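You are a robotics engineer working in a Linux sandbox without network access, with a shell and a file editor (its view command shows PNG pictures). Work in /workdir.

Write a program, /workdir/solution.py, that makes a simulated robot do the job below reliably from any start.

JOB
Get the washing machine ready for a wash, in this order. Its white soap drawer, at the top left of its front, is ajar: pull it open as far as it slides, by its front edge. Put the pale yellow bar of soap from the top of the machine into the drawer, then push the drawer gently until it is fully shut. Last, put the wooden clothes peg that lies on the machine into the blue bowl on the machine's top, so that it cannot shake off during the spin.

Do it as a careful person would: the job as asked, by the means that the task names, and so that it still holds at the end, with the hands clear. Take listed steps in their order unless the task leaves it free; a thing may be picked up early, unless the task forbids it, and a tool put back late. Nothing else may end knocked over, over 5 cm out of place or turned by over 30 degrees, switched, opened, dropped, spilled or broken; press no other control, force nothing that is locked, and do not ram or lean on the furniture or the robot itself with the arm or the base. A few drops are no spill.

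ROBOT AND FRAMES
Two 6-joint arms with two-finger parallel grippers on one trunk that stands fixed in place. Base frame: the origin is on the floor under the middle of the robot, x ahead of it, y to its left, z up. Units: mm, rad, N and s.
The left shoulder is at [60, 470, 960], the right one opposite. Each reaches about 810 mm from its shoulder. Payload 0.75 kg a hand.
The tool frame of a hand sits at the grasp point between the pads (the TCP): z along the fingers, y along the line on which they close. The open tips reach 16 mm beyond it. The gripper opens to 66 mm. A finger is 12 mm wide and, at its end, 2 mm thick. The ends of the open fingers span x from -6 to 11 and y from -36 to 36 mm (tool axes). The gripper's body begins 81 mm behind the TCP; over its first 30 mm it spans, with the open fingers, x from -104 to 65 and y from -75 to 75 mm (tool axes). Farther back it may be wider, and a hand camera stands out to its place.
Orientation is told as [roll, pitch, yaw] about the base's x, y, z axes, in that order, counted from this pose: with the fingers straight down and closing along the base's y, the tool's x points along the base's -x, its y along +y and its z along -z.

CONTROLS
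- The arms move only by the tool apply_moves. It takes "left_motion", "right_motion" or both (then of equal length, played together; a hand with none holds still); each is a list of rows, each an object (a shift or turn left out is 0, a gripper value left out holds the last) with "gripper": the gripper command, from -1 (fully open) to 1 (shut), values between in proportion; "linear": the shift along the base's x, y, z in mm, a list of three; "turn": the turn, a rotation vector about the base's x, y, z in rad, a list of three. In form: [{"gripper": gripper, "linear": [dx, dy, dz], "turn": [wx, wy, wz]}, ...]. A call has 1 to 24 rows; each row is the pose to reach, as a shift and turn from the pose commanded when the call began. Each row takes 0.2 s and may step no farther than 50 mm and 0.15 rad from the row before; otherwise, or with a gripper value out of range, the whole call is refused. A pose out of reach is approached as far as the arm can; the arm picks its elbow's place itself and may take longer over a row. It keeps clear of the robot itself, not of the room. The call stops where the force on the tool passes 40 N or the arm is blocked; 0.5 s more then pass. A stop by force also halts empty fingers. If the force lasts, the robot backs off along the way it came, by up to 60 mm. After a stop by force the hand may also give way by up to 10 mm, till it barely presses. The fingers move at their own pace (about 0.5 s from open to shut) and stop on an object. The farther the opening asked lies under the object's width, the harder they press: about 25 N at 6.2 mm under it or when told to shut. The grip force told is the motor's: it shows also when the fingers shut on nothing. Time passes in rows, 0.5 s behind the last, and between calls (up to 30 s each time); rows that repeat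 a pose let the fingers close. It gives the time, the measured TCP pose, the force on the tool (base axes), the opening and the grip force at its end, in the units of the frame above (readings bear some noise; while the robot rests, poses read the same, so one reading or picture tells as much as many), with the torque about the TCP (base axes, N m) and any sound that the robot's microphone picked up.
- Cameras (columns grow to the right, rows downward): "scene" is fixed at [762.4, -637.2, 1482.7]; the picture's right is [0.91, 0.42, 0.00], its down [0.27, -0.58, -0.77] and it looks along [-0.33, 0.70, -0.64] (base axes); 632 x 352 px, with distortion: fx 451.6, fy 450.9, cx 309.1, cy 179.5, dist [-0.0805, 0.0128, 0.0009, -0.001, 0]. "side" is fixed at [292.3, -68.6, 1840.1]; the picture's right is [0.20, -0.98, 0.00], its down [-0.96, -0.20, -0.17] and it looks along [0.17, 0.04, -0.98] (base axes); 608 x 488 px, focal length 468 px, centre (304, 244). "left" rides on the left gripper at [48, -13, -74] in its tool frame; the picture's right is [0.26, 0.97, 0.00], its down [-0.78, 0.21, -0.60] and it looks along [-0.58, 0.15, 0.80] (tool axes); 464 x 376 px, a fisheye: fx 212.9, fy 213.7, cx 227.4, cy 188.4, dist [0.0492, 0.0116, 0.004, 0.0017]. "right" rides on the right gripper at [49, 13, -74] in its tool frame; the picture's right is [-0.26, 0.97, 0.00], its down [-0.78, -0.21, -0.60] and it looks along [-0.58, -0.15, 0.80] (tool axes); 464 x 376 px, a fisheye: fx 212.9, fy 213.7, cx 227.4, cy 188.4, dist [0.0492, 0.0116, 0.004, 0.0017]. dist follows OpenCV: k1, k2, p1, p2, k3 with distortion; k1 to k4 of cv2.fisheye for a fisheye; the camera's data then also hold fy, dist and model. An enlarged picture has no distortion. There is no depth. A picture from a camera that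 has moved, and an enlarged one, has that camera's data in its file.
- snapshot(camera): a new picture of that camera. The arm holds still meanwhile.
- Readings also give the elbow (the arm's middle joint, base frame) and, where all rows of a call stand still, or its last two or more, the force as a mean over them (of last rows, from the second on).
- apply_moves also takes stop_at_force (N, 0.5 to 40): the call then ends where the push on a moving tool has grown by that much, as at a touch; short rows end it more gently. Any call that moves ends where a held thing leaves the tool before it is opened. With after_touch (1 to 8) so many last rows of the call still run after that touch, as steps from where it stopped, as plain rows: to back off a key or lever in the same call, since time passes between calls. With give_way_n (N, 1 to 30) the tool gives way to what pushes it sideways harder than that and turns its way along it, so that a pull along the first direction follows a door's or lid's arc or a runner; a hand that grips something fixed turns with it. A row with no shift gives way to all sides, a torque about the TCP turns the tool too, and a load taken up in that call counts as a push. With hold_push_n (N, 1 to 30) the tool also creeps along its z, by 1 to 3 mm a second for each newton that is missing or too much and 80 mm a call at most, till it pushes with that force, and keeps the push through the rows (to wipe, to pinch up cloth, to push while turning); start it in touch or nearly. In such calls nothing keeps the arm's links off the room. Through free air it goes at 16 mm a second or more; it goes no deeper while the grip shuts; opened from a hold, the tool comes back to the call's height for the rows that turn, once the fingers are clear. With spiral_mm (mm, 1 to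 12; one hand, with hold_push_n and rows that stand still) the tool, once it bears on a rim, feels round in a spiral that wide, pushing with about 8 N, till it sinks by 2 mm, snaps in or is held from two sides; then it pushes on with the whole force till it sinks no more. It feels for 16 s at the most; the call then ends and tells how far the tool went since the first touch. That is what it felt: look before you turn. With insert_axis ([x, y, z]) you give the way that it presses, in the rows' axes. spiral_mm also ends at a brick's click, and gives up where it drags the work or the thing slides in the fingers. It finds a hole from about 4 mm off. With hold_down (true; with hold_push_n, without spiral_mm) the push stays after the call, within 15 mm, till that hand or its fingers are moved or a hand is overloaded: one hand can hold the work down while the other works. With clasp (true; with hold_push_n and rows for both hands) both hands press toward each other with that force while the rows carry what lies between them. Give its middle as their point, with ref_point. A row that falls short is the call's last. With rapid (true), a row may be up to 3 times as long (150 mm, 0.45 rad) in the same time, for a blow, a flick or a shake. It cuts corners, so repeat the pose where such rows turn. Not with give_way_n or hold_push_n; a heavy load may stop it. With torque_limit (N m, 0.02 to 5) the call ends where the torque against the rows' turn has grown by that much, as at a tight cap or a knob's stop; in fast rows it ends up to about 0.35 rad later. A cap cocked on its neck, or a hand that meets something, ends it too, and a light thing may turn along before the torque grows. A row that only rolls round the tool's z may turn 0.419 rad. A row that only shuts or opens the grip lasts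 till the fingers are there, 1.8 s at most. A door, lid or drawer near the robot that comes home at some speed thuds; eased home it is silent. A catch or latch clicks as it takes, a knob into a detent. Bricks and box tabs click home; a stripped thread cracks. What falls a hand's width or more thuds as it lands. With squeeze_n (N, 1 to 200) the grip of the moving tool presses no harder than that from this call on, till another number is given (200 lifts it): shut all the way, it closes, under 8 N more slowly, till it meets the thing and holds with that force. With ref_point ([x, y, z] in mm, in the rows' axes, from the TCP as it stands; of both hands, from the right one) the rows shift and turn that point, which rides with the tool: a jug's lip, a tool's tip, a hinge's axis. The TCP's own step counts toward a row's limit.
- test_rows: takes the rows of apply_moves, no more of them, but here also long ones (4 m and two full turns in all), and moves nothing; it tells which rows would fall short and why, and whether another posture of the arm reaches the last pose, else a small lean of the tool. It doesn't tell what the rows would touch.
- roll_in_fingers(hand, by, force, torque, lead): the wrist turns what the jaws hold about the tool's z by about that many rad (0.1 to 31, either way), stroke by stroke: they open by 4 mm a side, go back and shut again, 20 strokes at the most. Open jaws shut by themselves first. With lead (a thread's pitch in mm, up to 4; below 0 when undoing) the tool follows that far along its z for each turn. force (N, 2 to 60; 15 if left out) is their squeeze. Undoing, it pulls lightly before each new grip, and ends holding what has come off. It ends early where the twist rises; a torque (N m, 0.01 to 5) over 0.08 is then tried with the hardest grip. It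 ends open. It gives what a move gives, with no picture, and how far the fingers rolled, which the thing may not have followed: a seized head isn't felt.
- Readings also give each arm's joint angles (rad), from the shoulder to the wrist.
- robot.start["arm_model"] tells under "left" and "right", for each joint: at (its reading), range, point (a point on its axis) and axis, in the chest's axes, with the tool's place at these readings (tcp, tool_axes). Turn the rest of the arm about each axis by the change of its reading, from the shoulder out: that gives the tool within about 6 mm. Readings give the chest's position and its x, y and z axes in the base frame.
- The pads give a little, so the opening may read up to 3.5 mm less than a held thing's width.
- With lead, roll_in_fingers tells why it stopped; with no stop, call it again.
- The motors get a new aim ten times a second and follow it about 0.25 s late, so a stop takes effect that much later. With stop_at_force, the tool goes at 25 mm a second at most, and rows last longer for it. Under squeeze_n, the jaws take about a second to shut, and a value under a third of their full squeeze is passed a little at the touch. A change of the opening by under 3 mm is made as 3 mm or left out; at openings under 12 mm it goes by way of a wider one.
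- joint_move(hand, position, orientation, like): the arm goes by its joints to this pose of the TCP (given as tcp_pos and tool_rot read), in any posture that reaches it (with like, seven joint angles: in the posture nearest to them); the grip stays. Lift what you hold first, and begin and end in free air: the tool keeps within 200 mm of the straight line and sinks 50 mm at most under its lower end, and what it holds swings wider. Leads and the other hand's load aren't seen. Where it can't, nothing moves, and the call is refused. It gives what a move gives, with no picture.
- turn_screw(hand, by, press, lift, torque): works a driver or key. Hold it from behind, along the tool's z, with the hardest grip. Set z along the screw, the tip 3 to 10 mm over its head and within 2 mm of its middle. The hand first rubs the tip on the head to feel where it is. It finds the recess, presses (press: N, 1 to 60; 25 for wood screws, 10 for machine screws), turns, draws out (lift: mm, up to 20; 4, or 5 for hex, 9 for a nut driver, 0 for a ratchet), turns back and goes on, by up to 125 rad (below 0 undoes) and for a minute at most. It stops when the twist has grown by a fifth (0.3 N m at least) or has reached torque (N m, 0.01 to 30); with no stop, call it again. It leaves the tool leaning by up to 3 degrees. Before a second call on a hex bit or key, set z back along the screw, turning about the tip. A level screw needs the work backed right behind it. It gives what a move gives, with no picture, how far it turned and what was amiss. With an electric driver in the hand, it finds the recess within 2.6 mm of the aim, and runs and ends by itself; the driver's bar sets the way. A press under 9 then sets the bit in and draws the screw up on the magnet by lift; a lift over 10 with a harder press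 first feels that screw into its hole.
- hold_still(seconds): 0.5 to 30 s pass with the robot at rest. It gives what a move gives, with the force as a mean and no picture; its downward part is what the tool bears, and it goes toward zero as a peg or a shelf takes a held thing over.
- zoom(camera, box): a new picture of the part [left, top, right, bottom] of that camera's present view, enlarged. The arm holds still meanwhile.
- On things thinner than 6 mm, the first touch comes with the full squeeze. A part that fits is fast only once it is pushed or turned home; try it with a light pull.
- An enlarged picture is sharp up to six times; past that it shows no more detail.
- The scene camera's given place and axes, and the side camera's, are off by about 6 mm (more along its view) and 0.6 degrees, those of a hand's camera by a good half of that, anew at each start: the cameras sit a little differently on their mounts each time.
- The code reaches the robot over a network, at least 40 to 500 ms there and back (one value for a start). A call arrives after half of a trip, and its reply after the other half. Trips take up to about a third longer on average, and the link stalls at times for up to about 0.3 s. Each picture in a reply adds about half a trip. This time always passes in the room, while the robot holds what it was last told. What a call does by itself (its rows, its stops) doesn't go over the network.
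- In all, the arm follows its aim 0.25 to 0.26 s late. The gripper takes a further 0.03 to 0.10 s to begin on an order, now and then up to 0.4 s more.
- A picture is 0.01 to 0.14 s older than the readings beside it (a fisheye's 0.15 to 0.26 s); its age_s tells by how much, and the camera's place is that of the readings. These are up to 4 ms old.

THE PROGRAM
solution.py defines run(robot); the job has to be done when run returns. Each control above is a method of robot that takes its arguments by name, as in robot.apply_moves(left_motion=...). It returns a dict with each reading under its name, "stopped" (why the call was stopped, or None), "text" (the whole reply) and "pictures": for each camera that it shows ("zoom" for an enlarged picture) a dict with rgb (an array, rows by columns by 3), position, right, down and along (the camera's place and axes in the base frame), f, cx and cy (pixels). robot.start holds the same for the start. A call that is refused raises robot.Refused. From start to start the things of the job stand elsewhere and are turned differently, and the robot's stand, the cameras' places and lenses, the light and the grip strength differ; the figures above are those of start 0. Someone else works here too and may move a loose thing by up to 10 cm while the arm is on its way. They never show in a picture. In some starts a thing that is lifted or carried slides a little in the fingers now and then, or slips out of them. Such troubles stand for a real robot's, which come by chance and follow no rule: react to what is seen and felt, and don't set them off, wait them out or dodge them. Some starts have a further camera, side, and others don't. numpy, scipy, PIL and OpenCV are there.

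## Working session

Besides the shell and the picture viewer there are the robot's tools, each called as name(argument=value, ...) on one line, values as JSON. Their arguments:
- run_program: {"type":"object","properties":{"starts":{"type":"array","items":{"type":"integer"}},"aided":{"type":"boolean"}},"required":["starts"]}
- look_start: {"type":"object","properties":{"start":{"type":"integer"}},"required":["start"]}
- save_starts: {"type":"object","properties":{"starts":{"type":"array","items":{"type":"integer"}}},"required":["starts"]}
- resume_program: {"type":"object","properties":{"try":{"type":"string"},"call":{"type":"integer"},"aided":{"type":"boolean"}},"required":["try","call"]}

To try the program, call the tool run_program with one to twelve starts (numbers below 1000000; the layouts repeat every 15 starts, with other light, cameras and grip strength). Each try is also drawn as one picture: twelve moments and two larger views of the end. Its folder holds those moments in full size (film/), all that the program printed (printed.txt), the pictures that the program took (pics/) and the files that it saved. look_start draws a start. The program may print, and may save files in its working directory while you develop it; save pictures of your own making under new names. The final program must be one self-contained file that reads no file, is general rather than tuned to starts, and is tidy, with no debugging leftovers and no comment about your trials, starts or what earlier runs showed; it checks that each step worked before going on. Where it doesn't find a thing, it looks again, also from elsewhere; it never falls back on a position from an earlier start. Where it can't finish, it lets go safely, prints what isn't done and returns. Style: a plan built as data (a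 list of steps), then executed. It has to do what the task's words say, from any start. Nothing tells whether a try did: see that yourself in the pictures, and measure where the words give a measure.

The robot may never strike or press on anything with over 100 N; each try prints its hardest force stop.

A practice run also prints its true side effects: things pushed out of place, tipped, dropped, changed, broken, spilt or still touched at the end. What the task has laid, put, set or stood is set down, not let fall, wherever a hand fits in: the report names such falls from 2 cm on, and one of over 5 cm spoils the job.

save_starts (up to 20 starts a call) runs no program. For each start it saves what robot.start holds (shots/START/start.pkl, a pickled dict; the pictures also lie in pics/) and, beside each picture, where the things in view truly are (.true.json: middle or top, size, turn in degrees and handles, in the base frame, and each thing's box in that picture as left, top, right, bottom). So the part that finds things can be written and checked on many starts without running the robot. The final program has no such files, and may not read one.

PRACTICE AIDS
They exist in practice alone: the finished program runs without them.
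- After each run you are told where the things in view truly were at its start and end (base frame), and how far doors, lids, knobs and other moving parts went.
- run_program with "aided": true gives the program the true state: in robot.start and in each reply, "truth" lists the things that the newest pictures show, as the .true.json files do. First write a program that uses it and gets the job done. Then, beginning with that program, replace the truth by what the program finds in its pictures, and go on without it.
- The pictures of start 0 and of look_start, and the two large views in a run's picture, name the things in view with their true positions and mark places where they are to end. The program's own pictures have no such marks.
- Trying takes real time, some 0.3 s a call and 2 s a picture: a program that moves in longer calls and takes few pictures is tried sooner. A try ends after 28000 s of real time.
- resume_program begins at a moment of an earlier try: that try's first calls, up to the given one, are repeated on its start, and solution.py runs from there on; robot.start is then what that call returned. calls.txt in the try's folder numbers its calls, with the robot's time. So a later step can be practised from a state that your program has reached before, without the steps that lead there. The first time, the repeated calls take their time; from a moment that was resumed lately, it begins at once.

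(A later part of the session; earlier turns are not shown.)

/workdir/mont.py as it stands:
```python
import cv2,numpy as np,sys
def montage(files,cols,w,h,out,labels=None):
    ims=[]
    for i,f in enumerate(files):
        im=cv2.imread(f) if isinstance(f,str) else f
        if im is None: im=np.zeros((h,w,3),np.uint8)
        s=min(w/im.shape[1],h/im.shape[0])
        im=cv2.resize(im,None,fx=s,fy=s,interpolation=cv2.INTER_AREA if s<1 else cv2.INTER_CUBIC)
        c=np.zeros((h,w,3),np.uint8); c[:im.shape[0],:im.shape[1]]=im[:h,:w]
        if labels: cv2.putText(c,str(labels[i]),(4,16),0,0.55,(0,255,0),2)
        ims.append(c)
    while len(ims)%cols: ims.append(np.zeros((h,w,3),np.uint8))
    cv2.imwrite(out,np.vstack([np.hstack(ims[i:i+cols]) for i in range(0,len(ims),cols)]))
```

```bash
cd /workdir; cat src/e_world.py src/f_plan.py
```

```text
# ---------------------------------------------------------------- what is known

class World:
    """Where the machine, the drawer, the things and the hands are, kept up to date from pictures.

    One Kalman filter holds the machine's x, y, z and yaw and, for each arm, the offsets of its six
    joint readings and a shift of its tool.
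    """

    PART = {"left": slice(4, 13), "right": slice(13, 22)}
    ARM_SPREAD = (0.012, 0.01, 0.01, 0.04, 0.03, 0.03, 3, 3, 3)
    ARM_DRIFT = np.array([0.002, 0.002, 0.002, 0.012, 0.008, 0.012, 1.5, 1.5, 1.5])

    def __init__(self, arms, pictures):
        self.arms = arms
        self.given_mount = {hand: inverse(forward(hand, arms[hand].joints)) @ picture_pose(pictures[hand]) for hand in HANDS}
        self.mount = dict(self.given_mount)
        self.finger_pictures = {hand: [] for hand in HANDS}
        self.things, self.iron = {}, None
        self.assume(0, 0, 0)

    def assume(self, x, y, yaw):
        """Start afresh from a guess of the machine's place."""
        self.state = np.r_[x, y, 0, yaw, np.zeros(18)]
        self.covariance = np.diag(np.square([25, 25, 1.5, 0.06, *self.ARM_SPREAD * 2]))
        self.last_joints = {hand: self.arms[hand].joints for hand in HANDS}
        self.fixed_cameras = {}
        self.drawer = TRAVEL / 5

    @property
    def machine(self):
        return shift(*self.state[:3]) @ spin("z", self.state[3])

    def tool(self, hand, joints=None):
        """True pose of the tool at these joint readings, by default the present ones."""
        errors = self.state[self.PART[hand]]
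        joints = self.arms[hand].joints if joints is None else joints
        return inverse(self.machine) @ shift(*errors[6:]) @ forward(hand, joints + errors[:6])

    def joints_for(self, hand, tool):
        """Joint readings at which the tool truly has this pose, and the wrist's distance from the shoulder."""
        errors = self.state[self.PART[hand]]
        joints, span = solve(hand, shift(*-errors[6:]) @ self.machine @ tool)
        return joints - errors[:6], span

    def view(self, camera, picture):
        """A view with its camera where it is expected and the arms masked out."""
        view = View(picture, self.fixed_cameras.get(camera, inverse(self.machine) @ picture_pose(picture)))
        if camera in HANDS:
            view.frame = self.tool(camera) @ self.mount[camera]
            for piece in finger_slices(self.arms[camera].opening):
                view.blind |= view.cover(carry(self.tool(camera), piece), 4)
        for hand in set(HANDS) - {camera}:
            chain = [SHOULDERS[hand]] + [frame[:3, 3] for frame in links(hand, self.arms[hand].joints)]
            balls = np.vstack([np.linspace(a, b, 8) for a, b in zip(chain, chain[1:])])
            view.hide_balls(carry(inverse(self.machine), balls), [50] * 16 + [50, 60, 100, 100, 90, 60, 45, 40])
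        return view

    def calibrate_mount(self, hand, picture):
        """Refine the place of a hand's camera from all its pictures of the open fingers."""
        pictures = self.finger_pictures[hand]
        if self.arms[hand].opening > WIDEST - 0.6 and len(pictures) < 8:
            pictures.append(picture["rgb"][..., 0].astype(np.float32))
            red = cv2.GaussianBlur(np.mean(pictures, 0), (0, 0), 0.8)
            mount = shift(*mount_error(View(picture, self.given_mount[hand]), red)) @ self.given_mount[hand]
            shifts = np.arange(len(self.state))[self.PART[hand]][6:]
            self.covariance[shifts, shifts] += length(mount[:3, 3] - self.mount[hand][:3, 3]) ** 2
            self.mount[hand] = mount

    def sensitivity(self, camera, point):
        """How a point riding with the camera shifts and turns in the machine's frame as the state changes."""
        slopes = np.zeros((6, len(self.state)))
        back = self.machine[:3, :3].T
        slopes[:3, :3], slopes[:, 3] = -back, (point[1], -point[0], 0, 0, 0, -1)
        if camera in HANDS:
            tool = self.tool(camera)
            nudged = self.tool(camera, self.arms[camera].joints + 1e-4 * np.eye(6))
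            columns = [np.r_[carry(other @ inverse(tool), point)[0] - point, turn_between(tool, other)] for other in nudged]
            slopes[:, self.PART[camera]] = np.c_[np.transpose(columns) / 1e-4, np.r_[back, np.zeros((3, 3))]]
        return slopes

    def register(self, camera, view, drawer_spread=1.0, drawers=()):
        """Fit the view to the machine's edges and learn from it; returns the fit, or None if it is poor."""
        in_hand = camera in HANDS
        if in_hand:
            joints, part = self.arms[camera].joints, self.PART[camera]
            moved = min(length(joints - self.last_joints[camera]), 1.5)
            self.covariance[part, part] += np.diag(self.ARM_DRIFT ** 2) * (0.05 + moved)
            self.last_joints[camera] = joints
        point = self.tool(camera)[:3, 3] if in_hand else view.eye
        slopes = self.sensitivity(camera, point)
        noise = np.square([0.5] * 3 + [0.004] * 3 if in_hand else [6] * 3 + [0.011] * 3)
        expected = slopes @ self.covariance @ slopes.T + np.diag(noise)
        if camera in self.fixed_cameras:
            expected = np.diag(np.square([1] * 3 + [0.001] * 3))
        covariance = np.diag([0] * 6 + [drawer_spread ** 2]) + np.pad(expected, (0, 1))
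        image = view.colours().min(0)
        reaches = (36, 26, 18, 12, 8, 5, 3, 3) if in_hand else (16, 12, 8, 5, 3, 3)
        fits = [(align(view, image, lambda eye, slide, start=start: machine_outline(eye, start + slide), np.eye(4),
                       shift(*point), covariance, reaches, 0.06), start) for start in (self.drawer, *drawers)]
        fit, start = max(fits, key=lambda pair: (2 * pair[0].found - 1).sum())
        error = -fit.change[:6]
        needed = np.clip(0.55 * len(fit.found), 15, 25 + 0.3 * len(fit.found))
        if fit.found.sum() < needed or error @ np.linalg.solve(expected, error) > 40:
            return None
        if camera not in self.fixed_cameras:
            gain = self.covariance @ slopes.T @ np.linalg.inv(expected)
            self.state += gain @ error
            self.covariance -= gain @ (expected - fit.covariance[:6, :6]) @ gain.T
        if in_hand:
            view.frame = self.tool(camera) @ self.mount[camera]
        else:
            view.frame = self.fixed_cameras.setdefault(camera, inverse(fit.frame) @ view.frame)
        if shows_drawer(fit):
            self.drawer = float(np.clip(start + fit.change[6], 0, TRAVEL))
        return fit

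    def locate_machine(self, pictures):
        """Settle on the guess of the machine's place whose edges fit the pictures best; returns the views that fit."""
        def trial(guess):
            self.assume(*guess)
            pairs = []
            for camera in cameras:
                view = self.view(camera, pictures[camera])
                pairs.append((view, self.register(camera, view, 8)))
            return [(view, fit) for view, fit in pairs if fit]

        cameras = sorted(pictures, key=lambda camera: (camera in HANDS, camera != "side"))
        self.assume(0, 0, 0)
        guesses = guess_machine([self.view(camera, pictures[camera]) for camera in cameras])
        best = max(guesses, key=lambda guess: sum((2 * fit.found - 1) @ (1 + 2 * fit.slides) for _, fit in trial(guess)))
        pairs = trial(best)
        return [view for view, _ in pairs] if len(pairs) > 1 and any(shows_drawer(fit) for _, fit in pairs) else []

    def spot(self, views, name, supports=(ON_TOP,), sizes=None):
        """Look for a thing and note the sighting that the views agree on best, of those the sharpest."""
        sightings = [(*find_thing(view, name, size, supports), view) for view in views for size in sizes or SIZES[name]]
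        sightings = [sighting for sighting in sightings if sighting[1] and not self.at_iron(sighting[0].frame)]

        def backing(sighting):
            thing, _, view = sighting
            agreed = sum(quality for other, quality, _ in sightings
                         if other.size == thing.size and length((other.frame - thing.frame)[:3, 3]) < 22)
            return agreed + 0.4 * (thing.size == SOAP) + 0.05 * view.focal[0] / length(thing.frame[:3, 3] - view.eye)

        if sightings:
            thing = max(sightings, key=backing)[0]
            self.things[name] = thing._replace(frame=level(thing.frame)) if thing.frame[2, 2] > 0.995 else thing
        return bool(sightings)

    def at_iron(self, frame):
        return self.iron is not None and frame[0, 3] > self.iron[0, 0] - 20 and self.iron[0, 1] - 20 < frame[1, 3] < self.iron[1, 1] + 20

    def spot_iron(self, views):
        extents = np.array([extent for extent in map(find_iron, views) if extent is not None])
        if len(extents):
            self.iron = np.array([extents[:, 0].min(0), extents[:, 1].max(0)])


def shows_drawer(fit):
    return fit is not None and fit.slides.sum() >= 12 and fit.found[fit.slides].mean() > 0.6


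def level(frame):
    return shift(*frame[:3, 3]) @ spin("z", np.arctan2(frame[1, 0], frame[0, 0]))


# ---------------------------------------------------------------- planning

UP = np.array([0, 0, 1.0])
HAND_BOXES = (((-30, -75, -115), (30, 75, -81)), ((-110, -25, -150), (-30, 25, -84)),
              ((25, -33, -105), (68, 33, -66)), ((-35, -35, -230), (35, 35, -115)))
FURNITURE = (((0, -WIDTH, 0), (DEPTH, 0, TOP)), (DIAL.low, DIAL.high),
             ((-30, -1300, 0), (600, -625, 875)), ((50, -1300, 0), (600, -690, 1100)))
DRAWER_PARTS = (Box((-2, -213, 727), (16.5, -2.5, 821), 0, True), LIP,
                Box((16.5, SOAP_BAY[1], 735), (230, -10, 812), 0, True),
                Box((16.5, -197.5, 735), (230, SOAP_BAY[0], 812), 0, True))
JOINT_LIMITS = np.array([(-3, -1.2, 0.2, -1.4, 0.3, -2.9), (3, 1.75, 2.6, 1.4, 2.1, 2.9)])
RELAY_COST = 1.5

# opening: of the fingers as they approach; gap: under their tips; roll, skew: the most that they may be off square.
Handling = namedtuple("Handling", "opening gap roll skew offset")
HANDLING = {"soap": Handling(WIDEST, 9, 0.36, 0.16, 9), "peg": Handling(46, 0, 0.2, 0.4, 15)}


def hand_pose(x, y, z, yaw=0, lean=0, roll=0):
    """The tool with its fingertips at a point. It points down, then by lean along its yaw and by roll to the left."""
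    return shift(x, y, z) @ spin("z", yaw) @ spin("y", -lean) @ spin("x", roll) @ DOWN @ shift(*-TIP)


def edge_points(low, high, spacing):
    grid = np.stack(combinations(*(np.linspace(a, b, 2 + int((b - a) / spacing)) for a, b in zip(low, high))), 1)
    return grid[((grid == low) | (grid == high)).sum(1) > 1]


def thing_points(thing):
    """Points on a thing's edges."""
    half = np.divide(thing.size, 2) - 0.5 * CHAMFER[thing.name]
    return edge_points(-half, half, 20)


def hand_points(opening):
    fingers = np.unique(np.vstack(finger_slices(opening)), axis=0)
    return np.vstack([fingers] + [edge_points(*box, 25) for box in HAND_BOXES])


def box_distance(points, low, high):
    excess = np.maximum(low - points, points - high)
    return length(np.maximum(excess, 0)) + np.minimum(excess.max(-1), 0)


def bowl_floor(radius):
    """Height of the bowl's inside at this distance from its middle."""
    return TOP + 49 - np.sqrt(np.maximum(42 ** 2 - np.maximum(radius - 22, 0) ** 2, 0))


def bowl_distance(points, bowl):
    radius, height = length(points[..., :2] - bowl.frame[:2, 3]), points[..., 2]
    outside = length(np.maximum(np.stack([radius - BOWL_RADIUS, height - TOP - BOWL_HEIGHT], -1), 0))
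    hollow = 42 - np.hypot(np.maximum(radius - 22, 0), np.maximum(TOP + 49 - height, 0))
    return np.where(hollow > 0, np.hypot(hollow, outside), np.where(outside > 0, outside, -3))


def gaps(world, points, ignore):
    """How far points are from the nearest obstacle; ignore names things, the "drawer" or the "furniture"."""
    boxes = [(inverse(world.machine), *TABLE)]
    if "furniture" not in ignore:
        boxes += [(np.eye(4), *box) for box in FURNITURE]
    if "drawer" not in ignore:
        boxes += [(np.eye(4), *slid(part, world.drawer)) for part in DRAWER_PARTS]
    if world.iron is not None:
        boxes += [(np.eye(4), (*world.iron[0] + inset, TOP), (*world.iron[1] - inset, TOP + height))
                  for inset, height in ((0, IRON_HEIGHT / 2), (25, IRON_HEIGHT))]
    things = [thing for name, thing in world.things.items() if name not in ignore]
    boxes += [(thing.frame, -np.divide(thing.size, 2) - 4, np.divide(thing.size, 2) + 4)
              for thing in things if thing.name != "bowl"]
    flat = points.reshape(-1, 3)
    nearest = np.full(len(flat), 40.0)
    for frame, low, high in boxes:
        hull = carry(frame, corners(low, high))
        near = np.flatnonzero(((flat > hull.min(0) - 40) & (flat < hull.max(0) + 40)).all(1))
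        nearest[near] = np.minimum(nearest[near], box_distance(carry(inverse(frame), flat[near]), low, high))
    for bowl in (thing for thing in things if thing.name == "bowl"):
        nearest = np.minimum(nearest, bowl_distance(flat, bowl))
    return nearest.reshape(points.shape[:-1])


def crowding(world, tools, points, ignore=(), spare=0):
    """Cost of tool poses for coming near obstacles; points far from the fingertips need more room."""
    lever = length(points - TIP)
    wanted = np.minimum(0.2 * np.maximum(lever - abs(points[:, 1]) * (points[:, 2] > -20), 0), 12 + 0.06 * lever) + spare
    room = gaps(world, carry(tools, points), ignore)
    return (np.maximum(wanted - room, 0).max(-1) / 6) ** 2 + 3 * np.maximum(-1 - room.min(-1), 0)


def strain(world, hand, tools):
    """Cost of tool poses, and of the way up from them, for stretching the arm; infinite where it cannot take them."""
    joints, span = world.joints_for(hand, tools)
    possible = ((joints > JOINT_LIMITS[0]) & (joints < JOINT_LIMITS[1])).all(-1) & (span < LONGEST - 2)
    wrist = tools[..., 2, 3] - HAND * tools[..., 2, 2] - SHOULDERS[hand][2]
    span = span + 40 * np.maximum(wrist + 20, 0) / span
    cost = (np.maximum(span - 560, 0) / 25) ** 2 + (np.maximum(span - 580, 0) / 8) ** 2 + 0.02 * joints[..., 5] ** 2
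    return np.where(possible, cost, np.inf)


def cheapest(costs, surcharge, limit=12.0):
    """Index and total cost of the best choice; surcharge(indices) is worked out only for promising ones."""
    order = np.argsort(costs)
    best, first, size = None, 0, 8
    while first < len(order) and costs[order[first]] < limit:
        chosen = order[first:first + size]
        chosen = chosen[costs[chosen] < limit]
        totals = costs[chosen] + surcharge(chosen)
        if totals.min() < limit:
            best, limit = chosen[totals.argmin()], totals.min()
        first, size = first + size, min(2 * size, 128)
    return best, np.inf if best is None else limit


def best_sequence(world, sequences, costs, opening, ignore):
    """The hand and the sequence of tool poses that suit best."""
    points = hand_points(opening)
    totals = np.concatenate([costs + strain(world, hand, sequences).max(1) for hand in HANDS])
    best, _ = cheapest(totals, lambda chosen: crowding(world, sequences[chosen % len(costs)], points, ignore).max(1), 30)
    if best is None:
        raise Trouble("no hand can get at the drawer")
    return HANDS[best // len(costs)], sequences[best % len(costs)]


def plan_pull(world):
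    """Poses that put one finger behind the drawer's front and pull it out: look, above, in, upright, end."""
    side, y, lean, tilt = combinations((-1, 1), (-46, -68, -90, -133, -176), (-0.3, -0.15, 0, 0.15, 0.3), (0.3, 0.4))
    back = PANEL.high[0] - world.drawer
    x, z = back + 10.5 - 22 * np.cos(tilt), 804 - 22 * np.sin(tilt)
    sequences = np.stack([hand_pose(*place, side * np.pi / 2, lean, -side * angle) for place, angle in (
        ((x - 15, y, z + 95), tilt), ((x, y, z + 42), tilt), ((x, y, z), tilt),
        ((back - 32, y, 803), 0.05), ((PANEL.low[0] + 9 - TRAVEL, y, 803), 0.05))], 1)
    costs = 4 * lean ** 2 + 3 * (tilt - 0.3) + 0.3 * (y != -68)
    return best_sequence(world, sequences, costs, 44, ("drawer", "furniture"))


def plan_push(world):
    """Poses that push the drawer's front with the shut fingers: above, before it, nearly home, home."""
    y, yaw, first, last = combinations((-50, -107, -165), np.linspace(-0.9, 0.9, 7), (0.15, 0.35, 0.55), (0.55, 0.7))
    front = PANEL.low[0] - 4
    first = last + (first - last) * min(world.drawer / 120, 1)
    sequences = np.stack([hand_pose(front - away, y, z, yaw, lean) for away, z, lean in (
        (world.drawer + 18, 890, first), (world.drawer + 18, 803, first), (15, 803, last), (0, 803, last))], 1)
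    costs = 0.5 * yaw ** 2 + 0.1 * (y != -107) + abs(last - first)
    return best_sequence(world, sequences, costs, 0, ("drawer",))


def plan_drawer_view(world, hand):
    """A tool pose whose camera looks down past the top's front edge on the drawer."""
    y, yaw, lean = combinations((-60, -110, -160), np.linspace(-1.6, 1.6, 9), (0, 0.2, 0.4, 0.6))
    tools = hand_pose(0, y, 925, yaw, lean)
    tools = shift(x=5 - (tools @ world.mount[hand])[:, 0, 3]) @ tools
    costs = strain(world, hand, tools) + lean + 0.5 * np.cos(yaw)
    return tools[np.argmin(costs + crowding(world, tools, hand_points(WIDEST)))]


def grips(thing):
    """Tool poses in the frame of a thing that lies on a level place, and their costs."""
    handling = HANDLING[thing.name]
    lean, roll, offset = combinations(np.linspace(-1.05, 1.05, 15), np.linspace(-1, 1, 5 if thing.name == "soap" else 3),
                                      (-1, 0, 1))
    tools = hand_pose(offset * handling.offset, 0, 0, 0, lean, roll * handling.roll)
    lowest = carry(tools, np.vstack(finger_slices(handling.opening)))[..., 2].min(1)
    gap = max(handling.gap, thing.size[2] - 26) * (1 - 0.5 * abs(roll))
    return shift(z=gap - lowest - thing.size[2] / 2) @ tools, 0.5 * lean ** 2 + 2 * roll ** 2 + 0.2 * offset ** 2


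def soap_rests(world, soap):
    """Poses of the soap on the floor of its bay, and their costs."""
    x, side, tilt, roll = combinations((-110, -92), (-1, 1), np.linspace(-0.5, 0.5, 11), (-0.15, 0, 0.15))
    frames = shift(x, np.mean(SOAP_BAY)) @ spin("z", side * np.pi / 2) @ spin("y", tilt) @ spin("x", roll)
    lowest = carry(frames, vertices(soap))[..., 2].min(1)
    return shift(z=TRAY_FLOOR - lowest) @ frames, (tilt / 0.25) ** 2 + 20 * roll ** 2


def peg_rests(world, peg):
    """Poses of the peg on the bowl's inside or, if need be, just above it, and their costs."""
    places = np.vstack([np.zeros(3), ring(12, 0, 6), ring(24, 0, 10)])
    place, yaw, tilt, lift = combinations(range(len(places)), np.radians(np.arange(0, 360, 22.5)), np.linspace(-1.2, 1.2, 13), (0, 15))
    frames = pose(position=places[place]) @ spin("z", yaw) @ spin("y", tilt)
    points = carry(frames, vertices(peg))
    radius = length(points[..., :2])
    height = (bowl_floor(radius) - points[..., 2]).max(1) + lift
    costs = ((height - TOP - 12) / 30) ** 2 + (np.maximum(radius.max(1) - 42, 0) / 12) ** 2 + 0.4 * lift
    return (shift(*world.things["bowl"].frame[:2, 3], height) @ frames)[costs < 8], costs[costs < 8]


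def relay_rests(world, thing):
    """Free poses on the top, from where the thing can be taken anew; the second half are the first turned round."""
    x, y = combinations((45, 70, 100, 135), -np.arange(45, 400, 30))
    room = gaps(world, np.stack([x, y, np.full(x.shape, TOP + 10)], 1)[:, None] + ring(45, 0, 12), (thing.name, "furniture"))
    bowl = length(np.stack([x, y], 1) - world.things["bowl"].frame[:2, 3])
    yaw, place = combinations(np.radians(np.arange(0, 360, 22.5)), np.flatnonzero((room.min(1) > 12) & (bowl > 130)))
    return shift(x[place], y[place], TOP + thing.size[2] / 2) @ spin("z", yaw)


class Transfer:
    """Chooses how to take a thing and where to put it: at its goal, or on the top for a better grip."""

    def __init__(self, world, name, relay_cost):
        self.world, self.name, self.size = world, name, world.things[name].size
        thing = world.things[name]
        self.grips, self.grip_costs = grips(thing)
        self.holding = hand_points(thing.size[1] + 8)
        self.relays = relay_rests(world, thing)
        self.relay_costs = np.full(len(self.relays), np.inf)
        goals = {"soap": soap_rests, "peg": peg_rests}[name](world, thing)
        self.onward = {hand: np.array([self.best_of(hand, grip, *goals)[1] for grip in self.grips]) for hand in HANDS}
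        if len(self.relays):
            clear = crowding(world, shift(100, -WIDTH / 2, TOP + self.size[2] / 2) @ self.grips, self.holding,
                             tuple(world.things))
            tools = self.relays[:, None] @ self.grips
            there = {hand: clear + strain(world, hand, tools) for hand in HANDS}
            fair, body = np.minimum(*there.values()) < 4, np.vstack([edge_points(*box, 55) for box in HAND_BOXES])
            crowded = np.full(fair.shape, np.inf)
            crowded[fair] = np.concatenate([crowding(world, part, body, (name, "furniture"))
                                            for part in np.array_split(tools[fair], 20)])
            there = {hand: there[hand] + crowded for hand in HANDS}
            for _ in range(2):
                costs = np.min([(there[hand] + self.grip_costs + self.onward[hand]).min(1) for hand in HANDS], 0)
                self.relay_costs = relay_cost + np.minimum(costs, np.roll(costs, len(costs) // 2))
                for hand in HANDS:
                    self.onward[hand] = np.minimum(self.onward[hand], (there[hand] + self.relay_costs[:, None]).min(0))

    def best_of(self, hand, grip, rests, costs):
        tools = rests @ grip
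        best, cost = cheapest(costs + strain(self.world, hand, tools),
                              lambda chosen: crowding(self.world, tools[chosen], self.holding, (self.name,)))
        return None if best is None else rests[best], cost

    def best_rest(self, hand, grip, near=None):
        """Where to put the thing as it is held, if need be close to a pose, and whether that is its goal."""
        goals = {"soap": soap_rests, "peg": peg_rests}[self.name](self.world, self.world.things[self.name])
        choices = []
        for rests, costs in (goals, (self.relays, self.relay_costs)):
            if near is not None:
                costs = costs + (length(rests[:, :3, 3] - near[:3, 3]) / 50) ** 2 + 2 * length(rests[:, :3, 0] - near[:3, 0]) ** 2
            choices.append(self.best_of(hand, grip, rests, costs))
        final = choices[0][1] <= choices[1][1]
        if choices[not final][0] is None:
            raise Trouble(f"the {self.name} cannot be put anywhere as it is held")
        return choices[not final][0], final

    def best_pick(self):
        """The hand, the turn about the thing's upright axis and the grip with which to take it."""
        world, handling = self.world, HANDLING[self.name]
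        flip, skew, grip = combinations((0, np.pi), np.linspace(-1, 1, 5), range(len(self.grips)))
        tips = shift(x=carry(self.grips, TIP)[grip, 0, 0])
        turns = spin("z", flip) @ tips @ spin("z", skew * handling.skew) @ inverse(tips)
        tools = world.things[self.name].frame @ turns @ self.grips[grip]
        costs = np.concatenate([0.8 * skew ** 2 + (self.grip_costs + self.onward[hand])[grip] + strain(world, hand, tools)
                                for hand in HANDS])
        approach, points = shift(z=np.array([0, -25, -60])), hand_points(handling.opening)
        best, self.cost = cheapest(costs, lambda chosen: crowding(
            world, tools[chosen % len(tools), None] @ approach, points, (self.name,)).max(1), 25)
        if best is None:
            raise Trouble(f"no hand can take the {self.name} where it lies")
        return HANDS[best // len(tools)], turns[best % len(tools)], self.grips[grip[best % len(tools)]]
```

```bash
cd /workdir; cat src/z_dev.py build.sh dv sub.py t8.py t6.py; ls runs | tail -30
```

```text
# ================================================================ development only
import pickle, time, sys
np.set_printoptions(suppress=True, precision=1, linewidth=220)
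NAMES = {'soap': 'home-made soap bar', 'peg': 'clothes peg', 'bowl': 'bowl'}
class Spy:
    def __init__(s, robot):
        s.r, s.Refused, s.start = robot, robot.Refused, robot.start
        s.th = {t['name']: t for t in robot.start.get('truth', [])}; s.n = 0; s.t = 0; s.log = []; s.out = open('dev.txt', 'w'); s.last = {}
        d = s.th.get('washing machine soap drawer'); s.M = None
        if d:
            R = spin('z', np.arctan2(-d['axis'][1], -d['axis'][0])); h = np.array(d['handles'][0], float); h[2] = 0
            s.M = shift(*h) @ R @ shift(64 + d['now'] - 40, 107.5, 0)
    def say(s, *a): print(f'[{s.n} t{s.t:.0f}]', *a, file=s.out, flush=True)
    def got(s, r):
        s.n += 1; s.t = r.get('t', s.t)
        for t in r.get('truth', []): s.th[t['name']] = t
        return r
    def apply_moves(s, **k):
        r = s.got(s.r.apply_moves(**k)); s.last = r
        extra = [l for l in r['text'].split('\n') if 'sound' in l.lower() or 'heard' in l.lower()]
        if r['stopped'] or extra: s.say('STOP' if r['stopped'] else '', r['stopped'], extra, {k: v for k, v in r.items() if 'hear' in k or 'sound' in k})
        return r
    def snapshot(s, **k): return s.got(s.r.snapshot(**k))
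    def true(s, n):
        t = s.th.get(NAMES[n])
        return None if t is None or s.M is None else inverse(s.M) @ shift(*t['centre']) @ spin('z', np.radians(t['yaw']))
def _yaw(T): return np.degrees(np.arctan2(T[1, 0], T[0, 0]))
def _ang(G):
    y, l, r = Rotation.from_matrix((G @ inverse(DOWN))[:3, :3]).as_euler('ZYX'); return f'y{y:.2f} l{-l:.2f} r{r:.2f}'
def _wrap(cls, name, after):
    f = getattr(cls, name)
    def g(self, *a, **k):
        out = f(self, *a, **k); after(self, out, *a, **k); return out
    setattr(cls, name, g)
def _terr(t):
    T = SPY.true(t.name)
    return '' if T is None else f'err {t.frame[:3, 3] - T[:3, 3]} {(_yaw(t.frame) - _yaw(T) + 90) % 180 - 90:.0f} tilt {SPY.th[NAMES[t.name]].get("tilt")}'
def _look(j, out, c, *a, **k):
    v, f = out; w = j.world; E = inverse(SPY.M) @ w.machine if SPY.M is not None else np.eye(4)
    SPY.say('look', c, f'{f.found.sum()}/{len(f.found)} sl {f.found[f.slides].sum()}/{f.slides.sum()} ch {f.change[:3]} {np.degrees(f.change[3:6])}' if f else 'NOFIT',
            f'd {w.drawer:.1f}/{SPY.th.get("washing machine soap drawer", {}).get("now")}')
    if j.held and c == j.hand:
        SPY.say('   held', _ang(inverse(j.held.frame)), carry(inverse(j.held.frame), TIP)[0], _terr(j.held._replace(frame=j.tool @ j.held.frame)))
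def _picture(j, p, c):
    import copy as cp
    w = cp.copy(j.world); st = {k: cp.deepcopy(v) for k, v in w.__dict__.items() if k not in ('arms', 'finger_pictures', 'things')}
    SPY.log.append(dict(n=SPY.n, camera=c, picture=p, world=st, things={k: tuple(v) for k, v in w.things.items()}, held=j.held and tuple(j.held), hand=j.hand,
                        arms={h: (a.joints, a.opening) for h, a in j.arms.items()}, truth=dict(SPY.th), M=SPY.M))
def _spot(w, ok, views, name, *a, **k):
    SPY.say('spot', name, len(views), (w.things[name].frame[:3, 3], w.things[name].size, _terr(w.things[name])) if ok else 'NOT FOUND')
def _glide(j, out, target, speed, touching=False):
    SPY.say('  glide', j.hand[0], target[:3, 3], 'miss', j.miss(target), 'T' if touching else '', 'F', np.array(SPY.last.get(j.hand + '_force')))
def _travel(j, out, target, via=()): SPY.say('travel', j.hand, target[:3, 3], _ang(target), 'miss', j.miss(target), f'span {j.world.joints_for(j.hand, target)[1]:.0f}')
_wrap(Worker, 'look', _look); _wrap(Worker, 'picture', _picture); _wrap(World, 'spot', _spot); _wrap(Worker, 'glide', _glide); _wrap(Worker, 'travel', _travel)
_wrap(Arm, 'grip', lambda a, out, o: SPY.say('grip', o, '->', a.opening))
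_wrap(World, 'locate_machine', lambda w, out, p: SPY.say('locate', len(out), w.state[:3], f'{np.degrees(w.state[3]):.1f}', None if SPY.M is None else SPY.M[:2, 3], f'd {w.drawer:.1f}'))
_wrap(Transfer, 'best_pick', lambda t, out: SPY.say('PICK', t.name, out[0], f'cost {t.cost:.1f} turn {_yaw(out[1]):.0f}', _ang(out[2]), carry(out[2], TIP)[0]))
_wrap(Transfer, 'best_rest', lambda t, out, h, g, **k: SPY.say('REST', out[1], out[0][:3, 3], f'tilt {np.degrees(np.arccos(out[0][2, 2])):.0f}', _ang(out[0] @ g)))
_run, _print = run, print
def print(*a, **k):
    _print(*a, **k)
    if 'file' not in k: SPY.say('###', *a)
def run(robot):
    global SPY
    SPY = Spy(robot)
    try: _run(SPY)
    finally: pickle.dump(SPY.log, open('log.pkl', 'wb'))
#!/bin/sh
# build.sh dev|final
cd /workdir
if [ "$1" = final ]; then cat src/[a-y]_*.py > solution.py; else cat src/[a-z]_*.py > solution.py; fi
python3 -c "import solution" && wc -l solution.py
#!/bin/sh
# dv RUN FROM TO [egrep -v pattern]
awk -v a=$2 -v b=$3 '{n=substr($1,2)+0; if(n>=a&&n<=b)print}' runs/$1*/dev.txt | grep -Ev "${4:-^XXX}" | sed 's/  */ /g; s/\[ /[/g; s/ \]/]/g; s/ t[0-9]*\]/]/; s/(array(//; s/(70.0, 50.0, 35.0)/S/; s/(72.0, 12.0, 10.0)//; s/(140.0, 140.0, 53.0)//; s/stopped in row//' | cut -c1-150
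def sub(path,*pairs):
    s=open('/workdir/src/'+path).read()
    for a,b in pairs:
        if isinstance(a,tuple): a=s[s.index(a[0]):s.index(a[1],s.index(a[0]))]
        assert a in s,(path,a); s=s.replace(a,b)
    open('/workdir/src/'+path,'w').write(s)
exec(open('tp.py').read())
_al=align; FITS=[]
def align(*a): f=_al(*a); FITS.append(f); return f
ims=[];lab=[]
for run,n in [a.split(':') for a in sys.argv[1:]]:
    e=[e for e in load(run) if e['n']==int(n)][0]; w=logged(e); v=w.view(e['camera'],e['picture']); fr=v.frame.copy(); d=w.drawer
    if e['held'] and e['camera']==e['hand']:
        t=Thing(*e['held']); v.blind|=v.cover(carry(w.tool(e['hand'])@t.frame,vertices(t)),8)
    ok=w.register(e['camera'],v,3); f=FITS[-1]; print(n,bool(ok),f.found.sum(),len(f.found),f.change[:3],np.degrees(f.change[3:6]),f.change[6])
    v.frame=fr; im=draw(v,machine_outline(v.eye,d)[0],(255,0,0))
    v.frame=inverse(f.frame)@fr; im=draw(v,machine_outline(v.eye,d+f.change[6])[0],(0,0,255),im); ims.append(im); lab.append(n)
montage(ims,min(len(ims),3),700 if len(ims)<3 else 520,570 if len(ims)<3 else 420,'view/a.png',lab)
exec(open('tp.py').read())
name=sys.argv[1]; good=[];bad=[];miss=[];ims=[];lab=[]
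for run in sys.argv[2:]:
    for e in load(run):
        if e['camera']!=e['hand'] or (e['held'] and e['held'][0]==name) or NAMES[name] not in e['truth']: continue
        T=true_pose(e['truth'],name,e['M']); w=logged(e); eye=(w.tool(e['hand'])@w.mount[e['hand']])[:3,3]
        if length(T[:3,3]-eye)>240 or (name=='soap' and T[2,3]<800 and w.drawer<150): continue
        w,v,f=prep(e)
        if not v.sees(T[:3,3][None]).all(): continue
        class J: world=w
        sup=Job.supports(J,name); t,q=find_thing(v,name,SIZES[name][0],sup)
        if q and length((t.frame-T)[:3,3])<16: good.append([*(t.frame-T)[:3,3],terr(t,T)[2],q])
        else:
            (bad if q else miss).append((run[4:],e['n'])); ims.append(crop_thing(e,name,80)); lab.append(f"{run[9:]}:{e['n']} {q:.1f}")
good=np.array(good); print(name,len(good),good.mean(0),good.std(0),abs(good).max(0),'bad',bad,'miss',miss)
if ims: montage(ims[:16],8,160,320,f'view/{name}.png',lab)
007_start3
008_start3
009_start2
009_start5
009_start9
010_start2
011_start0
011_start19
011_start2
011_start6
012_start6
013_start6
014_start0
014_start1
014_start3
014_start5
015_start0
016_start0
017_start0
017_start2
017_start4
017_start7
017_start8
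017_start9
018_start10
018_start11
018_start12
018_start13
018_start14
018_start16
```

```bash
cd /workdir; cat tp.py; grep -n "###" runs/018_start14/dev.txt runs/018_start11/dev.txt; ./dv 018_start14 60 110
```

```text
# offline helpers
import pickle,json,glob,time,sys
exec(''.join(open(f).read() for f in sorted(glob.glob('/workdir/src/[a-y]_*.py'))))
from mont import montage
import geo,trk
np.set_printoptions(suppress=True,precision=1,linewidth=220)
def MF(s): return pose(*trk.MF(s))
def reading(st,h): return pose(Rotation.from_euler('xyz',st[h+'_tool_rot']).as_matrix(),st[h+'_tcp_pos'])@DOWN
def draw(view,P,col,im=None,z=2):
    if im is None:
        im=cv2.resize(np.ascontiguousarray(view.rgb.astype(np.uint8)[:,:,::-1]),None,fx=z,fy=z,interpolation=cv2.INTER_CUBIC); im[cv2.resize(view.blind,None,fx=z,fy=z)>0]//=2
    for p in view.project(P): cv2.circle(im,(int(np.clip((p[0]+.5)*z,-99,9999)),int(np.clip((p[1]+.5)*z,-99,9999))),2,col,-1)
    return im
NAMES={'soap':'home-made soap bar','peg':'clothes peg','bowl':'bowl'}
def true_pose(th,n,M):
    t=th[NAMES[n]]; return inverse(M)@shift(*t['centre'])@spin('z',np.radians(t['yaw']))
class Fake:
    def __init__(s,st): s.start=st
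def world_from(st):
    r=Fake(st); arms={h:Arm(r,h) for h in HANDS}; return World(arms,st['pictures'])
def yaw_of(T): return np.degrees(np.arctan2(T[1,0],T[0,0]))
def terr(thing,T):
    return np.r_[thing.frame[:2,3]-T[:2,3],(yaw_of(thing.frame)-yaw_of(T)+90)%180-90 if thing.name!='bowl' else 0]
class FA:
    def __init__(s,j,o): s.joints,s.opening=j,o
def logged(e):
    import copy as cp
    w=World.__new__(World); w.__dict__.update(cp.deepcopy(e['world'])); w.arms={h:FA(*a) for h,a in e['arms'].items()}
    w.things={k:Thing(*v) for k,v in e['things'].items()}; w.finger_pictures={h:[] for h in HANDS}
    return w
def load(run): return pickle.load(open(glob.glob(f'/workdir/runs/{run}*/log.pkl')[0],'rb'))
def show(run,ns,out='view/a.png',cols=3,z=2):
    ims=[];lab=[]
    for e in load(run):
        if e['n'] not in ns: continue
        w=logged(e); v=w.view(e['camera'],e['picture'])
        if e['held']: 
            t=Thing(*e['held']); v.blind|=v.cover(carry(w.tool(e['hand'])@t.frame,thing_points(t)),8)
        f=w.register(e['camera'],v,6)
        P,T,O,S=machine_outline(v.eye,w.drawer); im=draw(v,P,(0,0,255),z=z)
        ims.append(im); lab.append(f"{e['n']} "+(f'{f.found.sum()}/{len(f.found)}' if f else 'nofit'))
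    montage(ims,cols,620,500,out,lab)
def prep(e):
    w=logged(e); v=w.view(e['camera'],e['picture'])
    b=v.blind.copy()
    if e['held'] and e['camera']==e['hand']:
        t=Thing(*e['held']); v.blind|=v.cover(carry(w.tool(e['hand'])@t.frame,thing_points(t)),8)
    f=w.register(e['camera'],v,2); v.blind=b
    return w,v,f
def crop_thing(e,name,half=110,z=2):
    w,v,f=prep(e); T=true_pose(e['truth'],name,e['M']); u=v.project(T[:3,3][None])[0].astype(int)
    t=np.clip(tints(v)[name]*170,0,255).astype(np.uint8)
    a=np.ascontiguousarray(v.rgb.astype(np.uint8)[:,:,::-1]); b=cv2.cvtColor(t,cv2.COLOR_GRAY2BGR); b[v.blind>0,0]=120
    u=np.clip(u,0,[v.rgb.shape[1],v.rgb.shape[0]])
    cut=lambda im: np.pad(im,((half,half),(half,half),(0,0)))[u[1]:u[1]+2*half,u[0]:u[0]+2*half]
    return np.vstack([cut(a),cut(b)])
runs/018_start14/dev.txt:7:[6 t8] ### done: find the machine and the things on it
runs/018_start14/dev.txt:31:[28 t56] ### done: pull the soap drawer fully open
runs/018_start14/dev.txt:60:[49 t98] ### done: put the soap into the drawer
runs/018_start14/dev.txt:86:[74 t150] ### push the drawer shut: the drawer is not to be seen
runs/018_start14/dev.txt:113:[99 t196] ### push the drawer shut: the drawer is not to be seen
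runs/018_start14/dev.txt:139:[123 t240] ### push the drawer shut: the drawer is not to be seen
runs/018_start14/dev.txt:167:[149 t287] ### push the drawer shut: the drawer is not to be seen
runs/018_start14/dev.txt:168:[149 t287] ### NOT done: push the drawer shut
runs/018_start14/dev.txt:169:[149 t287] ### NOT done: put the peg into the bowl
runs/018_start11/dev.txt:7:[6 t8] ### done: find the machine and the things on it
runs/018_start11/dev.txt:31:[28 t60] ### done: pull the soap drawer fully open
runs/018_start11/dev.txt:85:[68 t152] ### done: put the soap into the drawer
runs/018_start11/dev.txt:111:[93 t207] ### push the drawer shut: the drawer is not to be seen
runs/018_start11/dev.txt:142:[122 t263] ### push the drawer shut: the drawer is not to be seen
runs/018_start11/dev.txt:168:[147 t314] ### done: push the drawer shut
runs/018_start11/dev.txt:246:[199 t378] ### put the peg into the bowl: the peg did not get to its place
runs/018_start11/dev.txt:347:[270 t467] ### put the peg into the bowl: the peg did not get to its place
runs/018_start11/dev.txt:439:[334 t546] ### put the peg into the bowl: the peg did not get to its place
runs/018_start11/dev.txt:528:[395 t620] ### put the peg into the bowl: the peg did not get to its place
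runs/018_start11/dev.txt:590:[440 t693] ### done: put the peg into the bowl
[60] glide r [-26.3 -107. 818.5] miss [-0.3 -0.8 0.5] T F [-13.3 -20.5 2.3]
[61] glide r [-22.3 -107. 818.5] miss [0.5 -0.7 0.7] T F [-14.6 -22. 2.7]
[62] glide r [-18.3 -107. 818.5] miss [0.6 -0.5 0.6] T F [-14.2 -21.3 2.7]
[63] glide r [-14.3 -107. 818.5] miss [0.4 -0.9 0.7] T F [-10.3 -15.1 6.8]
[64] None ['heard: click'] {'heard': 'click'}
[64] glide r [-11.3 -107. 818.5] miss [0.8 -0.8 0.7] T F [-18.4 -28.1 4.6]
[65] glide r [-10.1 -106.2 817.8] miss [1.9 0.1 0.] T F [-16.1 -24.2 5.5]
[66] glide r [-37. -106.3 837.8] miss [0.1 -0.7 3.8] F [13.4 22.6 -5.2]
[67] glide r [-37.2 -105.6 904.1] miss [-0.8 -0.6 -0.5] F [1.5 -0.2 -9.3]
[68] grip 66.0 -> 65.8
[69] travel right [-10.6 -63.6 941.] y-1.60 l-0.00 r0.00 miss [0.4 -0.4 -3.2] span 696
[70] look right 16/21 sl 0/0 ch [-2.1 2.9 -0.5] [0.8 0.3 -0.] d 0.7/-0.0
[71] glide r [-120.6 -91.3 948.6] miss [0.1 -0. 1.5] F [18.1 29.9 4.5]
[72] look right 15/18 sl 0/0 ch [-0.5 0.4 -0.4] [-0.1 0.1 -0.1] d 0.7/-0.0
[73] glide r [-75.2 -91.6 947.4] miss [-1.9 0.8 -1.3] F [-15.7 -25.8 -6.4]
[74] look right 18/20 sl 0/0 ch [-0.3 0.4 -0.1] [-0.1 -0. 0.1] d 0.7/-0.0
[74] ### push the drawer shut: the drawer is not to be seen
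[75] travel right [-30. -107. 935.5] y-0.00 l0.55 r0.00 miss [1.6 1. 1.5] span 559
[76] look right 51/55 sl 14/15 ch [1.3 -4.8 -0.] [-0.8 -0.3 0.3] d 0.0/-0.0
[77] grip 0 -> 0.0
[78] travel right [-29.3 -107. 905.5] y-0.00 l0.55 r0.00 miss [-0.4 -1.5 1.] span 552
[79] glide r [-29.3 -107. 883.] miss [-0.6 1. -0.] F [1.5 2.6 6.1]
[80] glide r [-29.3 -107. 861.5] miss [1.1 0.1 1.3] F [2.5 4.3 4.8]
[81] glide r [-29.3 -107. 840.] miss [2.3 -1. 0.3] F [-4.1 -7.1 4.6]
[82] glide r [-29.3 -107. 818.5] miss [-1. 1.4 -2.2] F [0.4 1.8 5.5]
[83] glide r [-26.3 -107. 818.5] miss [-0.9 -2.1 -2.] T F [-10.5 -20.5 2.5]
[84] glide r [-22.3 -107. 818.5] miss [-0.7 -5. -1.4] T F [-11.5 -19.8 1.7]
[85] glide r [-18.3 -107. 818.5] miss [-2.2 0.1 -1.5] T F [-12.1 -19.6 1.3]
[86] glide r [-14.3 -107. 818.5] miss [-1.1 -0.6 -2.2] T F [-12.9 -20.1 2.3]
[87] glide r [-11.3 -107. 818.5] miss [-0.2 -1.1 -2.7] T F [-15.5 -25.6 3.3]
[88] glide r [-7.1 -107. 821.2] miss [3.6 -1.1 0.3] T F [-11.4 -15. 13.8]
[89] STOP  4 (right hand): the force on the tool passed its limit at 53 N (the readings are from after the stop); the commanded pose is now the measur
[89] glide r [-2.9 -107. 824.] miss [8. -2. 3.4] T F [-3.7 -0.6 4.1]
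[90] glide r [-8.9 -105. 820.5] miss [1.9 -0.2 0.2] T F [-17.6 -26.9 5.3]
[91] glide r [-35.8 -104.8 840.3] miss [1.4 0.3 6.4] F [13.5 21.5 -5.7]
[92] glide r [-37.2 -105.1 903.9] miss [0.2 -0.4 -0.3] F [0.1 1.4 -8.8]
[93] grip 66.0 -> 65.9
[94] travel right [-10.6 -63.6 941.] y-1.60 l-0.00 r0.00 miss [-0.6 -0.2 -1.8] span 694
[95] look right 15/21 sl 0/0 ch [-1.6 2.6 0.4] [0.6 0.3 0.1] d 0.0/-0.0
[96] glide r [-118.3 -90.6 946.9] miss [-1.1 -0.5 1.1] F [15.8 27.5 4.2]
[97] look right 16/18 sl 0/0 ch [-0.7 0.8 -0.1] [0.1 0.1 -0.1] d 0.0/-0.0
[98] glide r [-71.6 -90.9 945.8] miss [-0.5 0.5 -0.3] F [-15.8 -26.9 -6.5]
[99] look right 17/20 sl 0/0 ch [-0.2 0.4 -0.3] [-0. -0. 0.] d 0.0/-0.0
[99] ### push the drawer shut: the drawer is not to be seen
[100] travel right [-29.3 -107. 935.5] y-0.00 l0.55 r0.00 miss [2.2 0.4 0.1] span 558
[101] look right 54/57 sl 14/14 ch [1.7 -4.2 -0.2] [-0.3 -0.4 0.2] d 0.0/-0.0
[102] grip 0 -> 0.0
[103] travel right [-29.3 -107. 905.5] y-0.00 l0.55 r0.00 miss [-0.8 -0.2 2.] span 550
[104] glide r [-29.3 -107. 882.3] miss [1.2 0.7 0.] F [2.3 3. 6.5]
[105] glide r [-29.3 -107. 861.] miss [-0.3 1.1 0.4] F [1. 1.2 4.9]
[106] glide r [-29.3 -107. 839.8] miss [-0.4 0.8 0.2] F [-0.3 0.6 6.4]
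[107] glide r [-29.3 -107. 818.5] miss [0.5 1.6 0.9] F [-1.4 -2.8 4.]
[108] glide r [-26.3 -107. 818.5] miss [-1.3 0.1 -2.2] T F [-11.8 -18.2 2.]
[109] glide r [-22.3 -107. 818.5] miss [-1. 0.5 -2.2] T F [-12.4 -19.8 3.6]
[110] glide r [-18.3 -107. 818.5] miss [-1. 0.6 -3.7] T F [-11.9 -18.9 2.8]
```

```bash
cd /workdir; python3 t8.py 018_start14:76 018_start11:150; ./dv 018_start11 85 112 'glide'
```

```text
76 True 50 54 [ 1.4 -4.8  0.2] [-0.9 -0.3  0.3] -1.7082230177810416
150 False 13 27 [-1.3 -3.2 -6.9] [-0.1  0.6 -0.1] 0.0
[87] grip 66.0 -> 66.0
[88] travel left [47.9 -54.3 940.2] y-1.20 l0.60 r0.00 miss [-1.2 -0.8 0.6] span 555
[89] look left 40/63 sl 7/8 ch [1.8 4.7 -0.6] [0.5 -0.4 0.4] d 3.0/0.0
[91] look left 45/67 sl 4/6 ch [0. 2. 0.7] [0.1 -0.3 -0.3] d 3.0/0.0
[93] look left 64/84 sl 2/4 ch [-0.5 2.5 0.6] [0.2 -0.5 -0.8] d 3.0/0.0
[93] ### push the drawer shut: the drawer is not to be seen
[94] travel left [-32.3 -107. 935.5] y-0.00 l0.55 r0.00 miss [0.3 0.9 -2.1] span 543
[95] look left 69/73 sl 13/14 ch [-2. -5.4 -4.] [-1.7 0.4 0.7] d 0.1/0.0
[96] grip 0 -> 0.0
[97] travel left [-29.4 -107. 905.5] y-0.00 l0.55 r0.00 miss [1.1 -0.3 1.9] span 536
[112] STOP  3 (left hand): the force on the tool passed its limit at 54 N (the readings are from after the stop); the commanded pose is now the measur
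```

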